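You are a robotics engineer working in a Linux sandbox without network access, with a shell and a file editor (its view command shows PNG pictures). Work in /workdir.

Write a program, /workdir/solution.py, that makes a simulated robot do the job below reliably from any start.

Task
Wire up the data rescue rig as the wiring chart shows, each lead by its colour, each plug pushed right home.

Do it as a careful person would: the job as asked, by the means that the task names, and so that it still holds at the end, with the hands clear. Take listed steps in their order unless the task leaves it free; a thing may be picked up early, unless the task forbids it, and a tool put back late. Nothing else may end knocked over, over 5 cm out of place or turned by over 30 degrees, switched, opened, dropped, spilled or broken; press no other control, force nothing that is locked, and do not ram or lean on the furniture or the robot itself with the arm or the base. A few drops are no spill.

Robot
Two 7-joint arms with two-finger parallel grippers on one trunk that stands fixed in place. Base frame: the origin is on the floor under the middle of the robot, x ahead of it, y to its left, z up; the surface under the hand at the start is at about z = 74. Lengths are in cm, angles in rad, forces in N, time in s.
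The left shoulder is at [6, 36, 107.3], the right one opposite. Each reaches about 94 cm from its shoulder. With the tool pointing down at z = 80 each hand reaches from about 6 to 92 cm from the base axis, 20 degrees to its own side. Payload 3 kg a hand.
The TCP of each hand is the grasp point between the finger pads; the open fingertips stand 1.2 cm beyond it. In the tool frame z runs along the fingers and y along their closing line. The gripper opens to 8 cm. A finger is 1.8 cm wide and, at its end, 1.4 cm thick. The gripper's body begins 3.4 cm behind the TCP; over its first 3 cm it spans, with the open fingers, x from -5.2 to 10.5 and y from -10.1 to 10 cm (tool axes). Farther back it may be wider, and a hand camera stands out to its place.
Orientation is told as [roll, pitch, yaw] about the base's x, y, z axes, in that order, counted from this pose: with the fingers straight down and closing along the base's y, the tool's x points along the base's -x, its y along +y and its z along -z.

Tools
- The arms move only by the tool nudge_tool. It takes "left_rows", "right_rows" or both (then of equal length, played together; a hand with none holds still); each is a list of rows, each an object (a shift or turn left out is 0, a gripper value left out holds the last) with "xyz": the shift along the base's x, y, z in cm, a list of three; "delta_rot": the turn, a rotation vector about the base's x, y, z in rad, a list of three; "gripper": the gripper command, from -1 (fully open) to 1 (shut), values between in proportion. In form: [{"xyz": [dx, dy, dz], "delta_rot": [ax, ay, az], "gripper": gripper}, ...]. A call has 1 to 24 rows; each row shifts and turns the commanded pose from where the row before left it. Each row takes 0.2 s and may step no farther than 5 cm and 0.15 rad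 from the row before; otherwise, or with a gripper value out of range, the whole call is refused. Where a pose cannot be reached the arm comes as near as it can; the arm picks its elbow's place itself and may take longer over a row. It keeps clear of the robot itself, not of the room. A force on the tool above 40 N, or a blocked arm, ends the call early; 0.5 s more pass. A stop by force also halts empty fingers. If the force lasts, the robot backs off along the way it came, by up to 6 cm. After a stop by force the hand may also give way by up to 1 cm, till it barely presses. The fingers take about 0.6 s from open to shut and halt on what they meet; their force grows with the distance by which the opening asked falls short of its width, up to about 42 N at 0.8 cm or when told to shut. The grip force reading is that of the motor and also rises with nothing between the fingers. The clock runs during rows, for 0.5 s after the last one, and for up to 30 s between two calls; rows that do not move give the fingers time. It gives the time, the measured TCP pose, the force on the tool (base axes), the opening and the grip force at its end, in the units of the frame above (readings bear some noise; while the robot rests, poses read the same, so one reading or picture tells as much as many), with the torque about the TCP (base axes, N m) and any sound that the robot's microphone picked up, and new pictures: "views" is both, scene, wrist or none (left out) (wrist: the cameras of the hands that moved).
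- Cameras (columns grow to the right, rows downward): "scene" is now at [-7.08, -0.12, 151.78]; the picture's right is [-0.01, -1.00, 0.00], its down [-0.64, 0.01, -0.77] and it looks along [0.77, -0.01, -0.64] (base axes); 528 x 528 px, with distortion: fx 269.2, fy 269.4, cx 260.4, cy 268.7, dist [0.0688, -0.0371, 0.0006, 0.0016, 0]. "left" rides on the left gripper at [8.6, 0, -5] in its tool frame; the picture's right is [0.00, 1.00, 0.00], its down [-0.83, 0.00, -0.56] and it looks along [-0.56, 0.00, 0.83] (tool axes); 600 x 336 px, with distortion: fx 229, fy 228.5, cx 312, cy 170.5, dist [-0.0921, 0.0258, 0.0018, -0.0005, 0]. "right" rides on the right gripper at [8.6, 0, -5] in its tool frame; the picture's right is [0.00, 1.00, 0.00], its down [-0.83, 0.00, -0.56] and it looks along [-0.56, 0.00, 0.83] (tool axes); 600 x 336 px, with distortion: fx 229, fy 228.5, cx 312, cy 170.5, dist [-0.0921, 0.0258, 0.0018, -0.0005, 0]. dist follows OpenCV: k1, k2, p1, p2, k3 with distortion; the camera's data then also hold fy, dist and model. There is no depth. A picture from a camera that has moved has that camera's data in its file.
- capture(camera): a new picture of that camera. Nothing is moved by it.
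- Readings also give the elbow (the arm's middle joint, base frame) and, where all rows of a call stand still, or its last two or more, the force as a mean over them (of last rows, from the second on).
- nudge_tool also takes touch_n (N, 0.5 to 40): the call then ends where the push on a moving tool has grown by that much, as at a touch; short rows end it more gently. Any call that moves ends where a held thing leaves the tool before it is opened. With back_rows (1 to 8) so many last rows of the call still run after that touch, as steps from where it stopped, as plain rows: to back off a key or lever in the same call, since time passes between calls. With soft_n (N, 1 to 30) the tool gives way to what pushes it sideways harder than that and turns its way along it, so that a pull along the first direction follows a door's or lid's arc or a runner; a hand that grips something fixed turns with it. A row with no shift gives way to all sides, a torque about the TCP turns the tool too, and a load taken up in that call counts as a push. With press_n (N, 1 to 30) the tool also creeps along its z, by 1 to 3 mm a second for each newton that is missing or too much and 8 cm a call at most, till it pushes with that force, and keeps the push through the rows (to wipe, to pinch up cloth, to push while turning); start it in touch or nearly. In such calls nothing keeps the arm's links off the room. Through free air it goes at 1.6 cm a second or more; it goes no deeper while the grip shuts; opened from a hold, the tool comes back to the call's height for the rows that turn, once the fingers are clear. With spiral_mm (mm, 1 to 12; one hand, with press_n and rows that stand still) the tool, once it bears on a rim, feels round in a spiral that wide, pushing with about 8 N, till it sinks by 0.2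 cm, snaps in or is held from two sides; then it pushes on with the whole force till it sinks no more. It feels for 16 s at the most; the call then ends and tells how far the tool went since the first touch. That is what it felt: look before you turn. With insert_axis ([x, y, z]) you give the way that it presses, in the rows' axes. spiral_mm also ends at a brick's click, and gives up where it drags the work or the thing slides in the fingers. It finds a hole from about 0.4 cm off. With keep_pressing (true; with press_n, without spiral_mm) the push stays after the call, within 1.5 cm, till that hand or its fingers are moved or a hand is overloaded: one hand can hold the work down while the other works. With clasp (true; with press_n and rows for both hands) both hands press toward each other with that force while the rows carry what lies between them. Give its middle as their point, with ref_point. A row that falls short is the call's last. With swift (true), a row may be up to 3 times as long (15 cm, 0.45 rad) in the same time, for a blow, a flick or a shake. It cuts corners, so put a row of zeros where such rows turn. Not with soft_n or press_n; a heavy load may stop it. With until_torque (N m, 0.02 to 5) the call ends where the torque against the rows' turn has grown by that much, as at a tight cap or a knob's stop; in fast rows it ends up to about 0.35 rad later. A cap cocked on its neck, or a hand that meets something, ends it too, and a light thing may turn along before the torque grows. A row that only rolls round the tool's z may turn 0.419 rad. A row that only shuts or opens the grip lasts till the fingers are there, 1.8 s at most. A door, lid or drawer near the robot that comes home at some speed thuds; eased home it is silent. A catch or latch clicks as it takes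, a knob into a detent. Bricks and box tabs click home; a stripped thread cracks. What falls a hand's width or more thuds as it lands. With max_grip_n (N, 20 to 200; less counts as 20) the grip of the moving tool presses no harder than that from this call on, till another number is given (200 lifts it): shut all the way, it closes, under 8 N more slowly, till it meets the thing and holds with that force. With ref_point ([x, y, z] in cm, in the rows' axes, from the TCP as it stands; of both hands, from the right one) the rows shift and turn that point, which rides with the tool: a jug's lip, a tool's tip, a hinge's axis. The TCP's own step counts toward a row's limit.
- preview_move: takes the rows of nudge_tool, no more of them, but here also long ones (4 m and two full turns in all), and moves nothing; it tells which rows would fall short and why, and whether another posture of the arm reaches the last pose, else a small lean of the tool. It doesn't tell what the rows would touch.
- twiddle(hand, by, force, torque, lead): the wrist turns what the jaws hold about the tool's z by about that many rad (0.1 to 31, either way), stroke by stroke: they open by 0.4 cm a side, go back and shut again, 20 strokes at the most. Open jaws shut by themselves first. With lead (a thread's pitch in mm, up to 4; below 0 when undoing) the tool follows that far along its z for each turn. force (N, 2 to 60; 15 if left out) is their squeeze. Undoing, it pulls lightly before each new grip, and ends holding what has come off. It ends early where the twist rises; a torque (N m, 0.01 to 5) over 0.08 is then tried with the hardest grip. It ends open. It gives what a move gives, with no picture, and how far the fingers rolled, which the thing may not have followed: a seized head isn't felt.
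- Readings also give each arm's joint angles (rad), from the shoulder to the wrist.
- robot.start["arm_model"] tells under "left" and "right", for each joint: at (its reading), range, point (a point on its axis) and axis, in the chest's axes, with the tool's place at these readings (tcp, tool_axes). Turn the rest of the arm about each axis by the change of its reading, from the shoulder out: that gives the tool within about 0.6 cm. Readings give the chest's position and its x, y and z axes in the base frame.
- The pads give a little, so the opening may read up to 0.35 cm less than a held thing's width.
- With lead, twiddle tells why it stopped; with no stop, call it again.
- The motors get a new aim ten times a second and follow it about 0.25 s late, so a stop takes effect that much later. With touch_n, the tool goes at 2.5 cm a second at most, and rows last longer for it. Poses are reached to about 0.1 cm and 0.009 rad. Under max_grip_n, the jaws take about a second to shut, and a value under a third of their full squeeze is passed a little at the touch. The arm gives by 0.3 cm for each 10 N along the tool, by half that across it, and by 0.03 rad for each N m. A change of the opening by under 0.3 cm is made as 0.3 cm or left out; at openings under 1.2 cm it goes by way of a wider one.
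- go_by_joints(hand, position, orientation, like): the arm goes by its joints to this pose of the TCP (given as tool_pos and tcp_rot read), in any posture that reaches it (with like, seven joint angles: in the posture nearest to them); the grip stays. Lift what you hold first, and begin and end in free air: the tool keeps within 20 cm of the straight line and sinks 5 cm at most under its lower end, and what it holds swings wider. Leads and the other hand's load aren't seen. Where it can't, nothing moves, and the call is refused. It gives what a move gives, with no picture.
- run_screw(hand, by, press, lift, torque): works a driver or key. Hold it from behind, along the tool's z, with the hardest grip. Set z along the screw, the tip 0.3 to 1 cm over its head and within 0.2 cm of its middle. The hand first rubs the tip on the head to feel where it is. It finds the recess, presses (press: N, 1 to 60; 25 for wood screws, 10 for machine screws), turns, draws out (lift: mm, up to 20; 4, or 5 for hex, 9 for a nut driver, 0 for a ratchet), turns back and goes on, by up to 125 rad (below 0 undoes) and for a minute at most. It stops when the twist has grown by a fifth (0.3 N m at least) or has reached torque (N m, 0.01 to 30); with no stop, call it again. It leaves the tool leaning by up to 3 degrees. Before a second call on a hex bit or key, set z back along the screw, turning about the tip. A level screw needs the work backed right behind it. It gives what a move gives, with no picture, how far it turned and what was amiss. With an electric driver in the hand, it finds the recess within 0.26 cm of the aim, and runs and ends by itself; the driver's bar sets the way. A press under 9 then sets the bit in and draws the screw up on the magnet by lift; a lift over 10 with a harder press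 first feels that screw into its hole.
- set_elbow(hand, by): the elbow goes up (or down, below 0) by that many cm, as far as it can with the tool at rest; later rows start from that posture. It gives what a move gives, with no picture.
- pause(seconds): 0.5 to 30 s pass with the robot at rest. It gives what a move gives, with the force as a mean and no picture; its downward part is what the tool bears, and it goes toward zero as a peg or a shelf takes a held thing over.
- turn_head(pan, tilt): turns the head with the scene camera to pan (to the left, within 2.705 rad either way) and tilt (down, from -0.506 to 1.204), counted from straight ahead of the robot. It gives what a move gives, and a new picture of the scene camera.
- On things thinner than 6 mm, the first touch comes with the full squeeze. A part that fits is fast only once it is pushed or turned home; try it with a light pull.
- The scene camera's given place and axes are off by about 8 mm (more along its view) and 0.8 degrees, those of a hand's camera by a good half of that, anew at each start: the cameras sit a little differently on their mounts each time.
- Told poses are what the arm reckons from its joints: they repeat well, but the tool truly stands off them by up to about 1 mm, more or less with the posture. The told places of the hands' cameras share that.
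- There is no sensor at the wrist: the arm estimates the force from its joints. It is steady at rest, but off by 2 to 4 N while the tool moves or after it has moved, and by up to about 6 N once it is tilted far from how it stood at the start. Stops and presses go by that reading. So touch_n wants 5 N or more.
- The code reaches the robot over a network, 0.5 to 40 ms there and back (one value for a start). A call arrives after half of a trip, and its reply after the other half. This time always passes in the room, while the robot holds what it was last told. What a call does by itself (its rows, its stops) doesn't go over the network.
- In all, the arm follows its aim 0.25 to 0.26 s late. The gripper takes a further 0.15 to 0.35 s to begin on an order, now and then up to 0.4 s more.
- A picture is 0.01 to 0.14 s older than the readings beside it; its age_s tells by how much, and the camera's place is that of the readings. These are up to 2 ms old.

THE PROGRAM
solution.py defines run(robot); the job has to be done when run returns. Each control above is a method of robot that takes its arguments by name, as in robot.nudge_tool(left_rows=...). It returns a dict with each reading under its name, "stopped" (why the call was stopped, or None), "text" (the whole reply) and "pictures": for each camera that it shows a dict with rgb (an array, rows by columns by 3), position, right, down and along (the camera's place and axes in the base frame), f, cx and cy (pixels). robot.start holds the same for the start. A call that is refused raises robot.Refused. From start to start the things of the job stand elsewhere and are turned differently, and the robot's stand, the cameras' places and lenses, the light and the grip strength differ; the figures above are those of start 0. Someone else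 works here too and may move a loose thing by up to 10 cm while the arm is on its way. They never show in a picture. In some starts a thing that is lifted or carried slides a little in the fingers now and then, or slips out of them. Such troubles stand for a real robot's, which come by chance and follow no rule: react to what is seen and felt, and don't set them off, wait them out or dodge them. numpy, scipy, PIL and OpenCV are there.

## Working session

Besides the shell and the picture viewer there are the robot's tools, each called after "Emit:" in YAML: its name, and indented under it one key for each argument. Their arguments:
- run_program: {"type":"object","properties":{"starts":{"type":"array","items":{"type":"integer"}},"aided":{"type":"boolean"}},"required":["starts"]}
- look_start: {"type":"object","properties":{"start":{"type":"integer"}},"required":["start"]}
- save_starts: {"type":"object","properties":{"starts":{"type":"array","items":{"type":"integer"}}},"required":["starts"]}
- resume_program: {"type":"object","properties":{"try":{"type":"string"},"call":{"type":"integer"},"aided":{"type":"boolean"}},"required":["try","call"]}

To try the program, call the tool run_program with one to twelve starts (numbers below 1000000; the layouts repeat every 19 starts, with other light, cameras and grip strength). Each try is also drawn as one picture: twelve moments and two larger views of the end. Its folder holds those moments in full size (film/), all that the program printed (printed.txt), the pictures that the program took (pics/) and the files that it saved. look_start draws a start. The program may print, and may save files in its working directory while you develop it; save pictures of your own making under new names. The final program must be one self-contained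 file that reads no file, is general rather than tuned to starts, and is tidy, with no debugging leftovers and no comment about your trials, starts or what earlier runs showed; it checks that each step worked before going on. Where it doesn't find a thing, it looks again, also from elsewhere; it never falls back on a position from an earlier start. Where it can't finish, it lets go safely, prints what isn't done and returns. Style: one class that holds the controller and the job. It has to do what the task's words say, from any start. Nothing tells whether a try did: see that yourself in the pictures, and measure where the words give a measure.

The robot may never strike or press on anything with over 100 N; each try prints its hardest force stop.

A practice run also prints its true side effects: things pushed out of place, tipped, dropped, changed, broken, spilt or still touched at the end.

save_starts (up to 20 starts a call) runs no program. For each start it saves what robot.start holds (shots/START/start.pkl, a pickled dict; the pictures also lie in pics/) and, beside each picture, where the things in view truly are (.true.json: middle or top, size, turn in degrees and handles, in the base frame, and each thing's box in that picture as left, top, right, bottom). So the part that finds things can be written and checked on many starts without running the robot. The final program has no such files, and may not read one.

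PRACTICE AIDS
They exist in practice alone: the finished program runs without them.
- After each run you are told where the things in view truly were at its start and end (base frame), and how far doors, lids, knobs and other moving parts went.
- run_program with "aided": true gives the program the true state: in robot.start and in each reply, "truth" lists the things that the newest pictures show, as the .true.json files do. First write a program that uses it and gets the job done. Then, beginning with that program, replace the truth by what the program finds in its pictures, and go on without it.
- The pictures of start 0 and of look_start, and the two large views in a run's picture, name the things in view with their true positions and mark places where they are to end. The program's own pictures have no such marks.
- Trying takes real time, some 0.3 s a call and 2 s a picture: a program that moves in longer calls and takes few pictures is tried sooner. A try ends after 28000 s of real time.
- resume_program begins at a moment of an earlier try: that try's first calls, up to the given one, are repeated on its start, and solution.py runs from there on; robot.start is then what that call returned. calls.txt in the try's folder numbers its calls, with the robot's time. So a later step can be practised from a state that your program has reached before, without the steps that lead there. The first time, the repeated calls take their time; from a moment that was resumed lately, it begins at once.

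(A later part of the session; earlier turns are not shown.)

```bash
cd /workdir; cat src/e_plan.py
```

```text
    # ---------------------------------------------------------------- what a hand can do where

    def lack(self, pose, opening):
        """How much higher the hand would have to be to clear the fixed things and the plugs that are in."""
        fingers = [(x, side * (opening / 2 + y), z) for x in (-PAD_HALF, PAD_HALF) for side in (-1, 1)
                   for y, z in ((0, -PAD_BELOW), (PAD_THICK, -PAD_BELOW), (1.7, 0.6), (2.7, 2.2))]
        points = pose[:3] + np.vstack([self.hull, fingers]) @ self.axes(pose).T
        boxes = [(0, DEVICE_DEPTH, low, high, top) for low, high, top, _ in DEVICES] + OBSTACLES
        boxes += [(-4.5, 0, SOCKETS[socket][0] - 0.8, SOCKETS[socket][0] + 0.8, 3.8) for socket in self.seated]
        boxes = np.array(boxes) + [-0.35, 0.35, -0.35, 0.35, 0.25]
        x, y = points[:, :1], points[:, 1:2]
        over = (x > boxes[:, 0]) & (x < boxes[:, 1]) & (y > boxes[:, 2]) & (y < boxes[:, 3])
        return np.max((over * boxes[:, 4]).max(1) - points[:, 2])

    def strain(self, hand, pose):
        """How awkward a pose is for the arm; infinite where it is out of reach."""
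        base = self.to_base(pose)
        way = base[:2] - [SHOULDER[0], SHOULDER[1] * SIDE[hand]]
        reach, twist = np.linalg.norm(way), np.degrees(SIDE[hand] * (base[5] - np.arctan2(way[1], way[0])))
        if reach > 78 or not -195 < twist < 135 or base[1] * SIDE[hand] < -29:
            return np.inf
        return max(reach - 66, 0) / 6 + max(twist - 80, 0) / 25 + max(-twist - 130, 0) / 40

    def easiest(self, hand, pose):
        """The pose with its yaw counted the way round that suits the arm, and its strain."""
        options = [pose + [0, 0, 0, 0, 0, turn] for turn in (0, -2 * np.pi, 2 * np.pi)]
        strains = [self.strain(hand, option) for option in options]
        return options[np.argmin(strains)], min(strains)

    def low_pose(self, point, yaw, tilt, gap):
        """The pose with the fingertips that far over the bench."""
        lean = np.radians(tilt)
        return self.pose(*point, gap + PAD_BELOW * np.cos(lean) + PAD_HALF * np.sin(lean), np.degrees(yaw), tilt)

    def plugs_in(self, point, yaw, along, half, but=None):
        """Whether a loose plug reaches into a rectangle."""
        for plug in self.plugs:
            if plug is not but and np.linalg.norm(plug.pose[:2] - point) < max(np.abs(along)) + half + 3:
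                kind = self.kind(plug.colour)
                outline = np.vstack([
                    self.patch(plug.pose[:2], plug.pose[5], (-BODY / 2, BODY / 2 + kind.tip),
                               (-kind.width / 2, kind.width / 2), 0.5),
                    self.patch(plug.pose[:2], plug.pose[5], (-BODY / 2 - RELIEF, 0), (-0.3, 0.3), 0.5)]) - point
                ahead, aside = outline @ self.heading(yaw), outline @ self.heading(yaw + np.pi / 2)
                if np.any((ahead > along[0]) & (ahead < along[1]) & (abs(aside) < half)):
                    return True
        return False

    def arch_over(self, point, yaw, along, half):
        """How high the cords that rise to the sockets stand over a rectangle."""
        arches = np.vstack([np.zeros((0, 3))] + [seat.arch for seat in self.seated.values()])
        ahead, aside = ((arches[:, :2] - point) @ self.heading(yaw + turn) for turn in (0, np.pi / 2))
        return arches[(ahead > along[0] - CORD) & (ahead < along[1] + CORD) & (abs(aside) < half + CORD / 2), 2].max(initial=0)

    def setback_cost(self, colour, deed, point):
        """Grows with the earlier failures of such a deed near this place, and with its repeats."""
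        failures = [entry for entry in self.setbacks
                    if entry[:2] == (colour, deed) and np.linalg.norm(entry[2] - point) < 2.0]
        return 3.0 * len(failures) ** 2 + 0.8 * self.shifts.count((colour, deed))

    def outward(self, plug):
        """1 if the plug lies to the left of its cord, else -1."""
        cord = self.cord_of(plug)
        return np.copysign(1, plug.pose[1] - cord[:40][-1][1] if len(cord) else plug.pose[5])

    @staticmethod
    def draw_needed(y, side, socket, bars):
        """How far a plug at y has to be drawn back along its cord so that it can be lifted to its
        socket without hooking a lead that lies over the cord at one of the bars."""
        length = 0.0
        for beyond in sorted((y - bar) * side for bar in bars):
            if beyond - length > -3.0 and (beyond < (y - SOCKETS[socket][0]) * side or beyond - length < 3.0):
                length = beyond + 5.0
        return length

    def bars(self, plug):
        """The places in y where leads that are plugged in lie over a plug's cord."""
        anchored = {seat.colour for seat in self.seated.values()}
        return [y for y, colour in self.covers(plug) if colour in anchored]

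    def grasp_pose(self, pose, gap):
        return self.low_pose(pose[:2] - GRASP_BACK * self.heading(pose[5]), pose[5], GRASP_TILT, gap)

    def hands_for(self, colour, pose, socket):
        """The hands that can take a plug that lies so and bring it to the socket, the best first."""
        grasp = self.grasp_pose(pose, 0.15)
        if self.lack(grasp, self.kind(colour).width + 1.0) > 0:
            return []
        costs = [(self.easiest(hand, grasp)[1] + self.strain(hand, self.home_pose(socket)), hand) for hand in SIDE]
        return sorted(entry for entry in costs if np.isfinite(entry[0]))

    def body_grip(self, plug):
        """The cost of taking a plug by its body and how far over the bench the fingertips stay; None if blocked."""
        half, point, yaw = self.kind(plug.colour).width / 2, plug.pose[:2], plug.pose[5]
        if plug.misfit > 0.25 or point[0] < BENCH_EDGE + 0.8 or self.plugs_in(point, yaw, (-1.5, 0.8), half + 2.15, plug):
            return None
        body = self.labels_at(self.patch(point, yaw, (-1.6, 1.2), (0.2 - half, half - 0.2)))
        if np.mean((body > 0) & (body != self.number(plug.colour))) > 0.04:
            return None
        sides = np.vstack([self.patch(point, yaw, (-1.5, 0.8), span)
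                           for span in ((half, half + 2.2), (-half - 2.2, -half))])
        labels = self.labels_at(sides)
        clear = abs((sides - point) @ self.heading(yaw + np.pi / 2)) > half + 0.7
        cords = (labels > 0) & (clear | (labels != self.number(plug.colour)))
        arch = self.arch_over(point, yaw, (-1.3, 0.6), half + 1.9)
        return 0.5 * cords.any() + (6.0 if arch > 1.2 else arch), 0.42 if cords.any() else 0.15

    def plan_grasp(self, plug, socket, partner, length):
        """How to take a plug and put it in, drawing its partner along by that length on the way; or None."""
        point, hands, grip = plug.pose[:2], self.hands_for(plug.colour, plug.pose, socket), self.body_grip(plug)
        if not hands or grip is None:
            return None
        draws = {hand: self.plan_draw(hand, plug, partner, length) if length else None for _, hand in hands}
        strain, hand = min((strain + 2.5 * (length > 0 and draws[hand] is None), hand) for strain, hand in hands)
        cost = grip[0] + strain + self.setback_cost(plug.colour, 'grasp', point)
        cost += 9.0 * any((bar - point[1]) * (bar - SOCKETS[socket][0]) < 0 for bar in self.bars(plug))
        tip, half = (0.8, BODY / 2 + self.kind(plug.colour).tip + 0.5), self.kind(plug.colour).width / 2
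        covered = set(self.labels_at(self.patch(point, plug.pose[5], tip, (-half, half)))) - {0, self.number(plug.colour)}
        covered = bool(covered) or self.arch_over(point, plug.pose[5], tip, half) > 0
        return Record(deed='grasp', plug=plug, socket=socket, point=point, cost=cost + 1.5 * covered,
                      hand=hand, gap=grip[1], draw=draws[hand], covered=covered)

    def plan_draw(self, hand, plug, partner, length):
        """Where to hold a plug so that the other plug of its lead slides that far along its cord."""
        goal = self.cord_of(partner)[:max(int(2 * length) - 4, 1)][-1]
        side, x = np.copysign(1, plug.pose[1] - goal[1]), -16.0
        square = (LEAD_LENGTH[plug.colour] - 1.0) ** 2 - (x - goal[0]) ** 2
        for y in np.arange(53.0, -30.0, -1.0) * side:
            z = np.sqrt(max(square - (y - goal[1]) ** 2, 0))
            pose, strain = self.easiest(hand, self.pose(x, y, z, 90 * side, GRASP_TILT))
            if np.isfinite(strain) and (TRAVEL_Z + 1 if abs(y) > 42 else CARRY_Z) <= z < 36:
                return pose
        return None

    def landings(self, plug, socket):
        """Places to lay a plug down where it can be taken, as (cost, pose), the best first. It lies there
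        in line with the rest of its cord, or with the way it was dragged."""
        cord, half = self.cord_of(plug), self.kind(plug.colour).width / 2
        side, bars = self.outward(plug), self.bars(plug)
        draw = self.draw_needed(plug.pose[1], side, socket, bars)
        anchors = [np.array([0, SOCKETS[name][0]]) for name in WIRING[plug.colour] if name in self.seated]
        poses = []
        for x in np.arange(-19.0, -12.0, 1.1):
            for inward in np.arange(-6.0, max(16.0, draw + 5.0) + 0.1):
                point = np.array([x, plug.pose[1] - side * inward])
                way, back = point - cord[:45 + int(2 * max(inward, 0))][-1], plug.pose[:2] - point
                stretch = [np.linalg.norm(point - a) - max(np.linalg.norm(plug.pose[:2] - a), 32) for a in anchors]
                if abs(point[1]) <= 39 and max(stretch, default=0) <= 0 and np.linalg.norm(back) >= 3:
                    poses.append((np.r_[point, 0.6, 0, 0, np.clip(np.arctan2(way[1], way[0]), -1.6, 1.6)], 0.0))
                    if back @ self.heading(plug.pose[5]) > -2.0:
                        poses.append((np.r_[point, 0.6, 0, 0, np.arctan2(back[1], back[0])], 1.0))
        places = []
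        for pose, cost in poses:
            point, yaw, hands = pose[:2], pose[5], self.hands_for(plug.colour, pose, socket)
            if not hands or self.plugs_in(point, yaw, (-3.5, 3.0), half + 2.6, plug):
                continue
            around = self.patch(point, yaw, (-3.5, 3.0), (-half - 2.6, half + 2.6), 0.3)
            labels = self.labels_at(around)
            other = (labels > 0) & (labels != self.number(plug.colour))
            aside = abs((around - point) @ self.heading(yaw + np.pi / 2))
            cost += 1.5 * (other & (aside < half + 0.3)).any() + 0.7 * (other & (aside < half + 1.0)).any()
            cost += 0.4 * other.any() + 3.0 * (self.arch_over(point, yaw, (-3.0, 2.5), half + 2.4) > 1.2)
            cost += 0.1 * np.linalg.norm(point - plug.pose[:2]) + 0.02 * abs(point[1] - SOCKETS[socket][0])
            cost += 0.3 * max(point[0] + 13.5, 0) + 0.3 * max(-17.0 - point[0], 0) + 0.5 * hands[0][0]
            cost += 5.0 * (self.draw_needed(point[1], side, socket, bars) > 0)
            places.append((cost, pose))
        return sorted(places, key=lambda place: place[0])

    def holds(self, plug):
        """Places to hold a lead near a plug: its body, and its cord, askew if need be."""
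        cord, own, grip = self.cord_of(plug), self.number(plug.colour), self.body_grip(plug)
        if grip is not None:
            width = self.kind(plug.colour).width
            yield Record(point=plug.pose[:2] - GRASP_BACK * self.heading(plug.pose[5]), yaw=plug.pose[5], width=width,
                         opening=width + 1.0, gap=grip[1], length=GRASP_BACK, cost=grip[0] + 0.5)
        anchored = [self.number(seat.colour) for seat in self.seated.values()]
        lying = LEAD_LENGTH[plug.colour] - 2 * (BODY + RELIEF) - ARCH[0][-1] * (own in anchored)
        for index in range(3, min(len(cord) - 8, 60, int(2 * lying)), 2):
            point, way = cord[index], cord[index - 2] - cord[index + 2]
            if point[0] < BENCH_EDGE + 0.6 or self.labels_at(point) != own:
                continue
            for skew in np.radians([0, 25, -25, 45, -45, 58, -58, 68, -68]):
                yaw = np.arctan2(way[1], way[0]) + skew
                opening = min(max(2 * (0.55 + PAD_HALF * abs(np.sin(skew))) / np.cos(skew), 1.5), 8.0)
                span = opening / 2 + PAD_THICK + 0.2
                ground = self.patch(point, yaw, (-1.1, 1.1), (-span, span))
                labels = self.labels_at(ground)
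                tips = abs((ground - point) @ self.heading(yaw + np.pi / 2)) > opening / 2 + 0.1
                if (labels[tips] == own).sum() > 2 or self.plugs_in(point, yaw, (-1.1, 1.1), span):
                    continue
                others, caught = set(labels) - {0, own}, set(labels[~tips]) - {0, own}
                cost = 0.125 * index + 1.2 * skew ** 2 + 6.0 * bool(others) + 6.0 * bool(caught & set(anchored))
                cost += 3.0 * self.arch_over(point, yaw, (-PAD_HALF, PAD_HALF), span)
                yield Record(point=point, yaw=yaw, width=CORD, opening=opening, gap=0.05,
                             length=0.5 * index + BODY / 2 + RELIEF, cost=cost)

    def pinches(self, plug):
        """For each place to hold a lead, the best way for each hand, facing the plug or facing back."""
        found = []
        for hold in self.holds(plug):
            cost = hold.cost + self.setback_cost(plug.colour, 'carry', hold.point)
            for back in (0, np.pi):
                poses = (self.low_pose(hold.point, self.wrapped(hold.yaw + back), tilt, hold.gap) for tilt in (4, 10))
                pose = next((pose for pose in poses if self.lack(pose, hold.opening) <= 0), None)
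                for hand in SIDE if pose is not None else ():
                    turned, strain = self.easiest(hand, pose)
                    found.append(Record(hold=hold, hand=hand, pose=turned, back=back,
                                        cost=cost + 0.5 * strain + 0.3 * bool(back)))
        ranked = sorted((pinch for pinch in found if np.isfinite(pinch.cost)), key=lambda pinch: -pinch.cost)
        return list({(pinch.hold.length, pinch.hand, pinch.back): pinch for pinch in ranked}.values())

    def plan_carry(self, plug, socket):
        """How to take a lead and lay its plug down in a better place, or None. A plug goes along
        with a hold near it, and only trails behind a far one."""
        pinches, bars, plans = self.pinches(plug), self.bars(plug), []
        anchors = [np.array([-BODY - RELIEF, SOCKETS[name][0]]) for name in WIRING[plug.colour] if name in self.seated]
        for cost, place in self.landings(plug, socket) if pinches else ():
            back = plug.pose[:2] - place[:2]
            astray = np.linalg.norm(back - max(back @ self.heading(place[5]), 0) * self.heading(place[5]))
            for pinch in pinches:
                length = pinch.hold.length
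                point = place[:2] - length * self.heading(place[5])
                if point[0] < BENCH_EDGE + (-7.0 if anchors and length > 9.0 else 1.5) or abs(point[1]) > 42:
                    continue
                if any(np.linalg.norm(point - anchor) > LEAD_LENGTH[plug.colour] - length - 5.0 for anchor in anchors):
                    continue
                turn = self.wrapped(place[5] + pinch.back - pinch.pose[5])
                total = pinch.cost + cost + 0.4 * abs(turn) + astray * max(length - 7.0, 0) / 15
                total += 6.0 * any((bar - point[1]) * (bar - pinch.pose[1]) < 0 for bar in bars)
                plans.append((total, pinch, point, turn))
        options = []
        for total, pinch, point, turn in sorted(plans, key=lambda plan: plan[0])[:400]:
            goal = self.low_pose(point, pinch.pose[5] + turn, 4, pinch.hold.gap + 0.3)
            options.append((total + 0.5 * self.strain(pinch.hand, goal), pinch, goal))
        for total, pinch, goal in sorted(options, key=lambda option: option[0]):
            if np.isinf(total) or self.plugs_in(goal[:2], goal[5], (-1.2, 1.2), 2.6, plug):
                continue
            lift = max(0.8 * pinch.hold.length, 4.0) if plug.pose[0] < BENCH_EDGE + 1.5 else 2.0
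            start = pinch.pose + [0, 0, lift, 0, 0, 0]
            middle = np.r_[min(start[0], goal[0]), (start[1] + goal[1]) / 2, start[2:]]
            path = [start, middle if start[0] > goal[0] else start, self.at_height(goal, start[2]), goal]
            if all(self.lack(a + (b - a) * k, pinch.hold.width + 1.4) <= 0
                   for a, b in zip(path, path[1:]) for k in (0.25, 0.5, 0.75, 1)):
                return Record(deed='carry', plug=plug, point=pinch.pose[:2], hand=pinch.hand, pose=pinch.pose,
                              opening=pinch.hold.opening, width=pinch.hold.width, path=path, cost=3.0 + total)
        return None

    def plan_rake(self, plug):
        """How to draw a cord away from the devices with the shut fingers, or None."""
        cord, best = self.cord_of(plug), None
        for index in range(3, min(len(cord) - 6, 70), 2):
            point, way = cord[index], cord[index - 2] - cord[index + 2]
            if point[0] < -11.0 or abs(way[0]) > abs(way[1]):
                continue
            edges = (point + [shift, 0] for shift in np.arange(0.4, 3.5, 0.15))
            edge = next((e for e in edges if not self.labels_at(self.patch(e, 0, (-0.2, 0.7), (-1.6, 1.6))).any()), None)
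            if edge is None or self.plugs_in(edge, 0, (-0.3, 1.9), 1.7):
                continue
            poses = (self.raking_pose(edge, tilt) for tilt in (10, 16, 22, 26))
            pose = next((pose for pose in poses if self.lack(pose, 0.0) <= 0), None)
            if pose is None:
                continue
            end = np.array([-13.2, edge[1]])
            lane = self.patch(edge, 0, (end[0] - edge[0] - 0.5, 0), (-1.7, 1.7), 0.25)
            labels = self.labels_at(lane)
            cost = 4.5 + 0.15 * index + 1.0 * len(set(labels) - {0, self.number(plug.colour)})
            cost += 4.0 * (self.arch_over(edge, 0, (end[0] - edge[0], 1.8), 1.7) > 1.2)
            cost += self.setback_cost(plug.colour, 'rake', point)
            cost += 2.0 * self.plugs_in(edge, 0, (end[0] - edge[0] - 2.0, 0), 2.0, plug)
            cost += 2.0 * self.plugs_in(np.array([-12.0, plug.pose[1]]), 0, (-3.0, 9.0), 2.0, plug)
            strain, hand = min((self.strain(hand, pose) + 0.01 * abs(edge[1] - 25 * side), hand)
                               for hand, side in SIDE.items())
            if np.isfinite(strain) and (best is None or cost + strain < best.cost):
                best = Record(deed='rake', plug=plug, point=point, hand=hand, pose=pose,
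                              end=self.raking_pose(end, 10), cost=cost + strain)
        return best

    def raking_pose(self, edge, tilt):
        """The pose that puts the near edge of the fingertips on this place of the bench."""
        lean = np.radians(tilt)
        return self.low_pose(edge + [PAD_HALF * np.cos(lean) - PAD_BELOW * np.sin(lean), 0], 0.0, tilt, 0.06)

    # ---------------------------------------------------------------- what to do next

    def errands(self):
        """Each loose plug with its socket; the left plug of a lead goes to the left socket."""
        pairs = []
        for colour, sockets in WIRING.items():
            empty = sorted((socket for socket in sockets if socket not in self.seated), key=lambda name: SOCKETS[name][0])
            plugs = [plug for plug in self.plugs if plug.colour == colour]
            hidden = self.hidden_plug(colour) if len(plugs) < len(empty) else None
            pairs += zip(sorted(plugs + [hidden] * (hidden is not None), key=lambda plug: plug.pose[1]), empty)
        return pairs

    def orders(self, errands):
        """For each errand, the order that begins with it and hooks the fewest leads round each other:
        its cost, and how far each plug has to be drawn back before its turn."""
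        anchored = {seat.colour for seat in self.seated.values()}
        covers = [self.covers(plug) for plug, _ in errands]

        def begin_with(index, done):
            plug, socket = errands[index]
            started = [errands[k][0].colour for k in done]
            fixed = [y for y, colour in covers[index] if colour in anchored]
            fixed += [SOCKETS[errands[k][1]][0] for k in done if errands[k][0].colour != plug.colour]
            loose = [y for y, colour in covers[index] if colour not in started]
            needs = [self.draw_needed(plug.pose[1], self.outward(plug), socket, bars) for bars in (fixed, fixed + loose)]
            if plug.colour in started:
                cost = 0.5 * (needs[1] > 0) + 0.06 * needs[1] + 3.0 * (needs[1] > 30)
            else:
                cost = 3.5 * (needs[0] > 0) + 2.0 * (needs[1] > 0)
            cost += 0.3 * len({other.colour for k, (other, _) in enumerate(errands) if k not in done}
                              & (anchored | set(started)) - {plug.colour})
            rest, draws = best_after(done | {index})
            return cost + rest, {**draws, index: needs[1]}

        @lru_cache(maxsize=None)
        def best_after(done):
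            return min((begin_with(index, done) for index in range(len(errands)) if index not in done),
                       key=lambda order: order[0], default=(0.0, {}))

        return [begin_with(index, frozenset()) for index in range(len(errands))]

    def choose(self):
        """The next deed: put a plug in, or bring it to where it can be taken."""
        errands, ranked, best = self.errands(), [], None
        for (plug, socket), (cost, draws) in zip(errands, self.orders(errands)):
            partner, draw = next(((other, draws[k]) for k, (other, _) in enumerate(errands)
                                  if other.colour == plug.colour and other is not plug), (None, 0.0))
            if partner is None or partner.pose[0] < BENCH_EDGE + 0.8 or not len(self.cord_of(partner)):
                draw = 0.0
            cost -= 20.0 * (plug.pose[0] < BENCH_EDGE + 0.8)
            cost += 1.0 * sum(entry[0] == plug.colour for entry in self.setbacks[-4:])
            ranked.append((cost, plug, socket, partner, draw))
        for cost, plug, socket, partner, draw in sorted(ranked, key=lambda entry: entry[0]):
            if best is not None and best[0] <= cost:
                break
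            plans = [self.plan_grasp(plug, socket, partner, draw)]
            if (plans[0] is None or plans[0].cost > 5.0) and len(self.cord_of(plug)) > 12:
                plans += [self.plan_carry(plug, socket), self.plan_rake(plug) if plug.pose[0] > -11.5 else None]
            plan = min((plan for plan in plans if plan is not None), key=lambda plan: plan.cost, default=None)
            if plan is not None and (best is None or cost + 0.25 * plan.cost < best[0]):
                best = cost + 0.25 * plan.cost, plan
```

```bash
cd /workdir; cat src/f_deeds.py; cat src/dev.py
```

```text
    # ---------------------------------------------------------------- deeds

    def approach(self, hand, pose, opening, settle=0):
        """Sends the other hand out of the way and brings this one over a place and down to the pose."""
        other = next(name for name in SIDE if name != hand)
        self.move({other: [self.rest_pose(other)]}, slack=5.0)
        self.move({hand: [self.at_height(pose, max(TRAVEL_Z, pose[2])), pose]}, opening=opening, settle=settle)

    def feel(self, hand, poses, step, force):
        """Moves until the hand meets something; True if it went all the way."""
        try:
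            self.move({hand: poses}, step=step, touch_n=force)
        except RuntimeError:
            return False
        return True

    def lower(self, hand, pose, slant=0.0):
        """Sets the fingers down, and stops if they meet something; gives the arm's offset there."""
        offset = self.reach(hand, pose + [-slant, 0, 2.6, 0, 0, 0])
        heights = (2.1, 1.6, 1.2, 0.85, 0.55, 0.35, 0.2, 0.1, 0.0, 0.0)
        self.feel(hand, [pose + offset + [-slant * min(z, 1), 0, z, 0, 0, 0] for z in heights], 0.6, 12.0)
        error = self.where(hand) - pose
        if np.linalg.norm(error[:2]) > 0.35 or error[2] > 0.2:
            raise RuntimeError(f'the {hand} hand did not get down to its place')
        return offset

    def rake(self, plan):
        hand = plan.hand
        self.approach(hand, self.at_height(plan.pose - [0.4, 0, 0, 0, 0, 0], 10.0), 0.0)
        end = plan.end + self.lower(hand, plan.pose, slant=0.4)
        for _ in range(3):
            if self.feel(hand, [end], 1.0, 15.0):
                break
            self.move({hand: [self.aimed(hand, z=0.1)]})
            end[2] += 0.1
        self.move({hand: [self.aimed(hand, 0.6, 0, 0.1), self.aimed(hand, 0.6, 0, 3.0)]}, step=1.5)

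    def carry(self, plan):
        hand = plan.hand
        self.approach(hand, self.at_height(plan.pose, 10.0), plan.opening)
        self.lower(hand, plan.pose)
        self.grip(hand, 0.0)
        if not 0.25 * plan.width < self.width(hand) < plan.width + 0.5:
            self.grip(hand, plan.opening)
            raise RuntimeError(f'the {plan.plug.colour} lead is not in the fingers')
        self.move({hand: plan.path}, step=1.5, touch_n=12.0)
        self.grip(hand, plan.width + 1.4)

    def take(self, plan):
        """Takes a plug by its body; gives its pose in the hand's frame."""
        hand, plug, kind = plan.hand, plan.plug, self.kind(plan.plug.colour)
        opening, yaw = kind.width + 1.0, self.easiest(hand, plug.pose)[0][5]
        hover = self.pose(*(plug.pose[:2] + 3.5 * self.heading(yaw)), 9.0, np.degrees(yaw), -10)
        hover[2] += max(self.lack(hover, opening) + 1.0, 0)
        self.approach(hand, hover, opening, settle=2)
        pose, misfit = self.fit_plug(self.look(hand), plug.colour, plug.pose, (0.5, 0.5, 0, 0, 0, 0.3))
        if misfit > 0.25 or np.linalg.norm(pose[:2] - plug.pose[:2]) > 0.8:
            raise RuntimeError(f'the {plug.colour} plug is no longer where it was')
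        pose[5] = yaw + self.wrapped(pose[5] - yaw)
        grasp = self.grasp_pose(pose, plan.gap)
        self.move({hand: [self.at_height(grasp, hover[2])]}, step=3.0)
        self.lower(hand, grasp)
        self.grip(hand, 0.0)
        if kind.height < kind.width and abs(self.width(hand) + 0.08 - kind.height) < 0.08:
            self.move({hand: [self.aimed(hand, z=1.2)]}, step=0.6)
            self.grip(hand, opening)
            raise RuntimeError(f'the {plug.colour} plug stood on its edge')
        if not -0.2 < self.width(hand) - kind.width < 0.12:
            self.grip(hand, opening)
            raise RuntimeError(f'the {plug.colour} plug is not squarely in the fingers')
        now = self.where(hand)
        along = (pose[:2] - now[:2]) @ self.heading(now[5])
        lying = np.r_[now[:2] + along * self.heading(now[5]), kind.height / 2, 0, 0, now[5]]
        clear = self.aimed(hand, *(-2.5 * self.heading(now[5])), 0.3)
        if plan.covered and self.lack(clear, kind.width) <= 0:
            self.feel(hand, [self.aimed(hand, z=0.3), clear], 0.5, 10.0)
        return self.compose(self.inverse(now), lying)

    def draw_through(self, hand, pose, socket):
        """Pulls the held plug's lead along, then brings the slack back in a bow."""
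        self.feel(hand, [self.at_height(self.aimed(hand), min(pose[2], TRAVEL_Z + 1)), pose], 2.0, 8.0)
        now = self.aimed(hand)
        inside = self.pose(now[0], np.clip(now[1] - 6.0 * np.sign(now[5]), -42, 42), now[2], 0.0, GRASP_TILT)
        self.move({hand: [inside, self.pose(-11.0, SOCKETS[socket][0], CARRY_Z + 1.5, 0.0, GRASP_TILT)]}, step=2.0)

    def inspect(self, hand, colour, held):
        """Looks how the plug sits in the fingers; gives its pose in the hand's frame."""
        view, now = self.look(hand), self.where(hand)
        expected = self.compose(now, held)
        pose, misfit = self.fit_plug(view, colour, expected, (0, 0.1, 0, 0, 0, 0))
        shifted, rest = self.fit_plug(view, colour, expected, (0, 0.1, 0.3, 0, 0.1, 0))
        if rest < 0.9 * misfit and (abs(shifted[2] - pose[2]) > 0.17 or abs(shifted[4] - pose[4]) > 0.07):
            pose, misfit = shifted, rest
        if misfit > 0.3 or self.width(hand) < self.kind(colour).width - 0.3:
            raise RuntimeError(f'the {colour} plug has slipped')
        return self.compose(self.inverse(now), pose)

    def holding_at(self, held, colour, tip):
        """The hand's pose that holds the plug square to the devices with its tip at this point."""
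        pitch = np.clip(0.0, held[4] - np.radians(15), held[4])
        if abs(pitch) > np.radians(8):
            raise RuntimeError(f'the {colour} plug has turned in the fingers')
        plug = self.compose(np.r_[tip, 0, pitch, 0], self.pose(-BODY / 2 - self.kind(colour).tip, 0, 0))
        return self.compose(plug, self.inverse(held))

    def push(self, hand, start, offset, depth, gentle=False, snapped=False):
        """Pushes the held plug on in steps until it stands firm, then eases off. At the pose start its
        tip is at the socket's mouth; depth counts from there. A gentle push ends early where the tip
        has not entered. Gives whether the plug snapped home, and the depth reached."""
        idle, command, load = self.force(hand)[0], depth, 0.0
        while command < 3.5 and load < (19.0 if snapped else 32.0 if depth > 0.3 else 13.0 if gentle and depth < 0.15 else 27.0):
            command += min(0.25, (34.0 - load) / STIFFNESS)
            self.move({hand: [start + offset + [command, 0, 0, 0, 0, 0]]}, settle=1, slack=2.0)
            snapped = snapped or self.heard_snap()
            load, depth = idle - self.force(hand)[0], self.where(hand)[0] - start[0]
        self.move({hand: [self.aimed(hand, x=min(8.0 - load, 0) / STIFFNESS)]}, settle=1, slack=2.0)
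        return snapped or self.heard_snap(), depth

    def heard_snap(self):
        return 'snap' in str(self.state.get('heard'))

    def plug_in(self, plan):
        hand, colour, socket = plan.hand, plan.plug.colour, plan.socket
        held = self.take(plan)
        mouth = np.array([0.0, SOCKETS[socket][0], SOCKET_Z])
        ready = self.holding_at(held, colour, mouth - [4.0, 0, 0])
        if plan.draw is not None:
            self.draw_through(hand, plan.draw, socket)
        self.move({hand: [self.at_height(self.aimed(hand), CARRY_Z), self.at_height(ready, CARRY_Z), ready]},
                  step=2.0, settle=2, touch_n=14.0)
        for up, gentle in ((0, True), (0, False), (0.2, True), (-0.2, True)):
            held = self.inspect(hand, colour, held)
            start = self.holding_at(held, colour, mouth + [0, 0, up])
            before = start - [1.5, 0, 0, 0, 0, 0]
            offset = self.reach(hand, before, step=1.5)
            self.move({hand: [before + offset + [0.6, 0, 0, 0, 0, 0]]}, step=0.3, settle=1)
            offset[1:3] += (start - self.where(hand))[1:3] / 2
            snapped, depth = self.push(hand, start, offset, -0.9, gentle)
            if snapped:
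                self.grip(hand, self.kind(colour).width + 1.0)
                self.seated[socket] = Record(colour=colour, first=None, pushes=0, pressed=False, loose=False)
                self.shifts = [entry for entry in self.shifts if entry[0] != colour]
                return
            self.move({hand: [before - [1.0, 0, 0, 0, 0, 0]]}, step=1.0, settle=2)
            held = self.compose(held, self.pose(-depth * (depth < 0.3), 0, 0))
        raise RuntimeError(f'the {colour} plug does not go into {socket}')

    def press_home(self, socket):
        """Takes hold of a plug that is in and pushes it until it stands firm."""
        seat, home = self.seated[socket], self.home_pose(socket)
        kind, out = self.kind(seat.colour), max(seat.out, 0.0)
        seat.pushes, seat.first = seat.pushes + 1, None
        grasp = self.grasp_pose(home - [out, 0, 0, 0, 0, 0], SOCKET_Z - kind.height / 2 + 0.1)
        hand = min(SIDE, key=lambda hand: self.strain(hand, grasp) + 0.01 * abs(home[1] - 25 * SIDE[hand]))
        self.approach(hand, self.at_height(grasp, 10.0), kind.width + 1.0)
        offset = self.lower(hand, grasp)
        self.grip(hand, 0.0)
        if abs(self.width(hand) - kind.width) < 0.3:
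            self.push(hand, grasp - [kind.tip - out, 0, 0, 0, 0, 0], offset, kind.tip - out, snapped=out < 0.3)
        self.grip(hand, kind.width + 1.0)
        self.rise(hand)

    def let_go(self, hand):
        """Lays down on the mat whatever the hand still holds."""
        if self.state[hand + '_grasp_force'] < 10.0 or not 0.1 < self.width(hand) < 2.5:
            return
        now = self.aimed(hand)
        place = self.low_pose((np.clip(now[0], -18.0, -13.5), np.clip(now[1], -39, 39)), now[5], GRASP_TILT, 0.5)
        self.feel(hand, [self.at_height(place, now[2] + 1.0)], 1.5, 10.0)
        self.feel(hand, [self.at_height(self.aimed(hand), place[2])], 1.5, 10.0)
        self.grip(hand, self.width(hand) + 1.2)

    def withdraw(self):
        """Brings both hands up, and into the ready posture if they have strayed from it."""
        for hand in SIDE:
            self.rise(hand)
        for hand in SIDE:
            joints = np.abs(self.state[hand + '_joint angles'])
            if joints[0] > 1.4 or joints[2] > 0.9 or joints[4] > 1.0:
                self.straighten(hand)

    # ---------------------------------------------------------------- the job

    def review(self):
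        """Counts the last shift as a setback if it has left its plug where it was."""
        plan, self.last_shift = self.last_shift, None
        if plan is not None and any(plug.colour == plan.plug.colour and np.linalg.norm((plug.pose - plan.plug.pose)[:2]) < 2.0
                                    for plug in self.plugs):
            self.setbacks.append((plan.plug.colour, plan.deed, plan.point))

    def step(self):
        """Looks, and does one deed; False once there is nothing left that can be done."""
        self.withdraw()
        for shift in (0.0, 5.0, -5.0):
            self.survey(shift)
            self.review()
            complete = len(self.seated) == 2 * len(WIRING)
            doubtful = [socket for socket, seat in self.seated.items()
                        if seat.loose and seat.pushes < 6 or complete and not seat.pressed and seat.pushes < 6]
            for socket in sorted(doubtful, key=SOCKETS.get):
                self.press_home(socket)
                self.seated[socket].pressed = complete
            if doubtful:
                return True
            plan = self.choose()
            if plan is not None or complete:
                break
        if plan is None:
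            return False
        for seat in self.seated.values():
            seat.pressed = False
        if plan.deed != 'grasp':
            self.shifts.append((plan.plug.colour, plan.deed))
        try:
            {'grasp': self.plug_in, 'carry': self.carry, 'rake': self.rake}[plan.deed](plan)
        except RuntimeError:
            self.setbacks.append((plan.plug.colour, plan.deed, plan.point))
            raise
        self.last_shift = None if plan.deed == 'grasp' else plan
        return True

    def work(self):
        if not self.calibrate():
            print('Not done: the rig was not found.')
            return
        for _ in range(70):
            try:
                if not self.step():
                    break
            except (RuntimeError, self.robot.Refused) as trouble:
                print('Trying again:', trouble)
                for hand in SIDE:
                    self.let_go(hand)
        self.withdraw()
        self.move({hand: [self.rest_pose(hand)] for hand in SIDE}, opening=8.0, slack=10.0)
        missing = [f'{colour} into {socket}' for colour, sockets in WIRING.items() for socket in sockets
                   if socket not in self.seated or self.seated[socket].loose]
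        print('Not done: ' + ', '.join(missing) if missing else 'All eight plugs are home.')


def run(robot):
    RigWirer(robot).work()


# ---- development only
import time as _t, pickle as _p, traceback as _tb
_log=open('log.txt','w')
def L(*a): print(*a,file=_log,flush=True)
np.set_printoptions(precision=2,suppress=True,linewidth=200)
def D(p): return np.r_[p[:3],np.degrees(p[3:])].round(2)
class Dev(RigWirer):
    n=0; cyc=0
    def look(s,hand):
        r=s.robot.capture(camera=hand); pic=r['pictures'][hand]; s.truth=r.get('truth',[])
        v=s.place(Record(hand=hand,picture=pic,rgb=pic['rgb'],shares=None,n=s.n),s.rig,s.mount[hand]); s.n+=1
        return v
    def fit_plug(s,view,colour,guess,spread):
        r=super().fit_plug(view,colour,guess,spread)
        if not any(view is v for v in s.views):
            L('   fit pic',view.n,colour,'guess',D(guess),'->',D(r[0]),round(r[1],2))
            for t in s.truth:
                if t['name']==colour+' plug':
                    q=s.to_rig(np.r_[t['centre'],0,np.radians(t['tilt']-90),np.radians(t['yaw']+90)])
                    if np.linalg.norm(q[:3]-guess[:3])<4: L('      true',D(q),t['foot_top_z'])
            s.fits.append((view.n,colour,guess,r[0],r[1],spread))
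        return r
    def find_socket(s,view,name,radius):
        r=super().find_socket(view,name,radius)
        if s.views: L('   socket',name,None if r is None else r-(0,SOCKETS[name][0],SOCKET_Z))
        return r
    def move(s,paths,**k):
        try: super().move(paths,**k)
        finally:
            for h in paths:
                if len(paths)==1: L('     %.1f'%s.state['time'],h,D(s.where(h)),'lag',(s.aimed(h)-s.where(h))[:3],'F',s.force(h).round(0),s.width(h),np.array(s.state[h+'_joint angles']).round(1),s.state.get('heard') or '',s.state['stopped'] or '')
    def grip(s,h,o,**k):
        super().grip(h,o,**k); L('     grip',h,s.width(h),s.state[h+'_grasp_force'],s.state.get('heard') or '',s.state['stopped'] or '')
    def straighten(s,h): L('   straighten',h); super().straighten(h)
    def push(s,*a,**k):
        L('   start push',D(a[1])); r=super().push(*a,**k); L('   push',r); s.story.append('%.2f'%(r[1]-a[3]) if k else '.' if r[0] else 'x'); return r
    def press_home(s,k): L('   again',k,s.seated[k].out,s.seated[k].loose); s.story.append(' A' if s.seated[k].loose else ' p'); return super().press_home(k)
    def choose(s):
        t=_t.process_time(); p=super().choose()
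        L('CYCLE',s.cyc,'t',s.state['time'],'pic',s.views[0].n,'cpu %.1f'%(_t.process_time()-t),'seats',' '.join('%s%.2f/%.2f'%(v.colour[0],v.out,v.misfit) for k,v in s.seated.items()))
        L('  plugs',[(q.colour[0],*D(q.pose)[[0,1,5]].round(1).tolist(),round(float(q.misfit),2)) for q in s.plugs])
        if p:
            L('  PLAN',p.deed,p.plug.colour,D(p.plug.pose),'cost %.1f'%p.cost,{k:(D(v) if k in('pose','end') or k=='draw' and v is not None else D(v[-1]) if k=='path' else v) for k,v in vars(p).items() if k not in('plug','deed','cost','point')})
            s.story.append(' %d:%s-%s'%(s.cyc,'d' if getattr(p,'draw',None) is not None else 'B' if getattr(p,'width',0)>0.5 else p.deed[0],p.plug.colour[0]))
        s.cycles.append(dict(pic=s.views[0].n,labels=cv2.imencode('.png',s.labels)[1],plugs=s.plugs,plan=p,seated={k:Record(**vars(v)) for k,v in s.seated.items()},setbacks=list(s.setbacks),shifts=list(s.shifts))); s.cyc+=1
        s.dump()
        return p
    def step(s):
        try: return super().step()
        except (RuntimeError,s.robot.Refused) as e: L('  TROUBLE',e); s.story.append('!'); raise
    def dump(s): _p.dump(dict(rig=s.rig,mount=s.mount,mat=s.mat,cycles=s.cycles,fits=s.fits),open('dev.pkl','wb'))
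def run(robot):
    w=Dev(robot); w.fits=[]; w.cycles=[]; w.story=[]; w.truth=[]
    try: w.work()
    finally: w.dump(); print(''.join(w.story))
```

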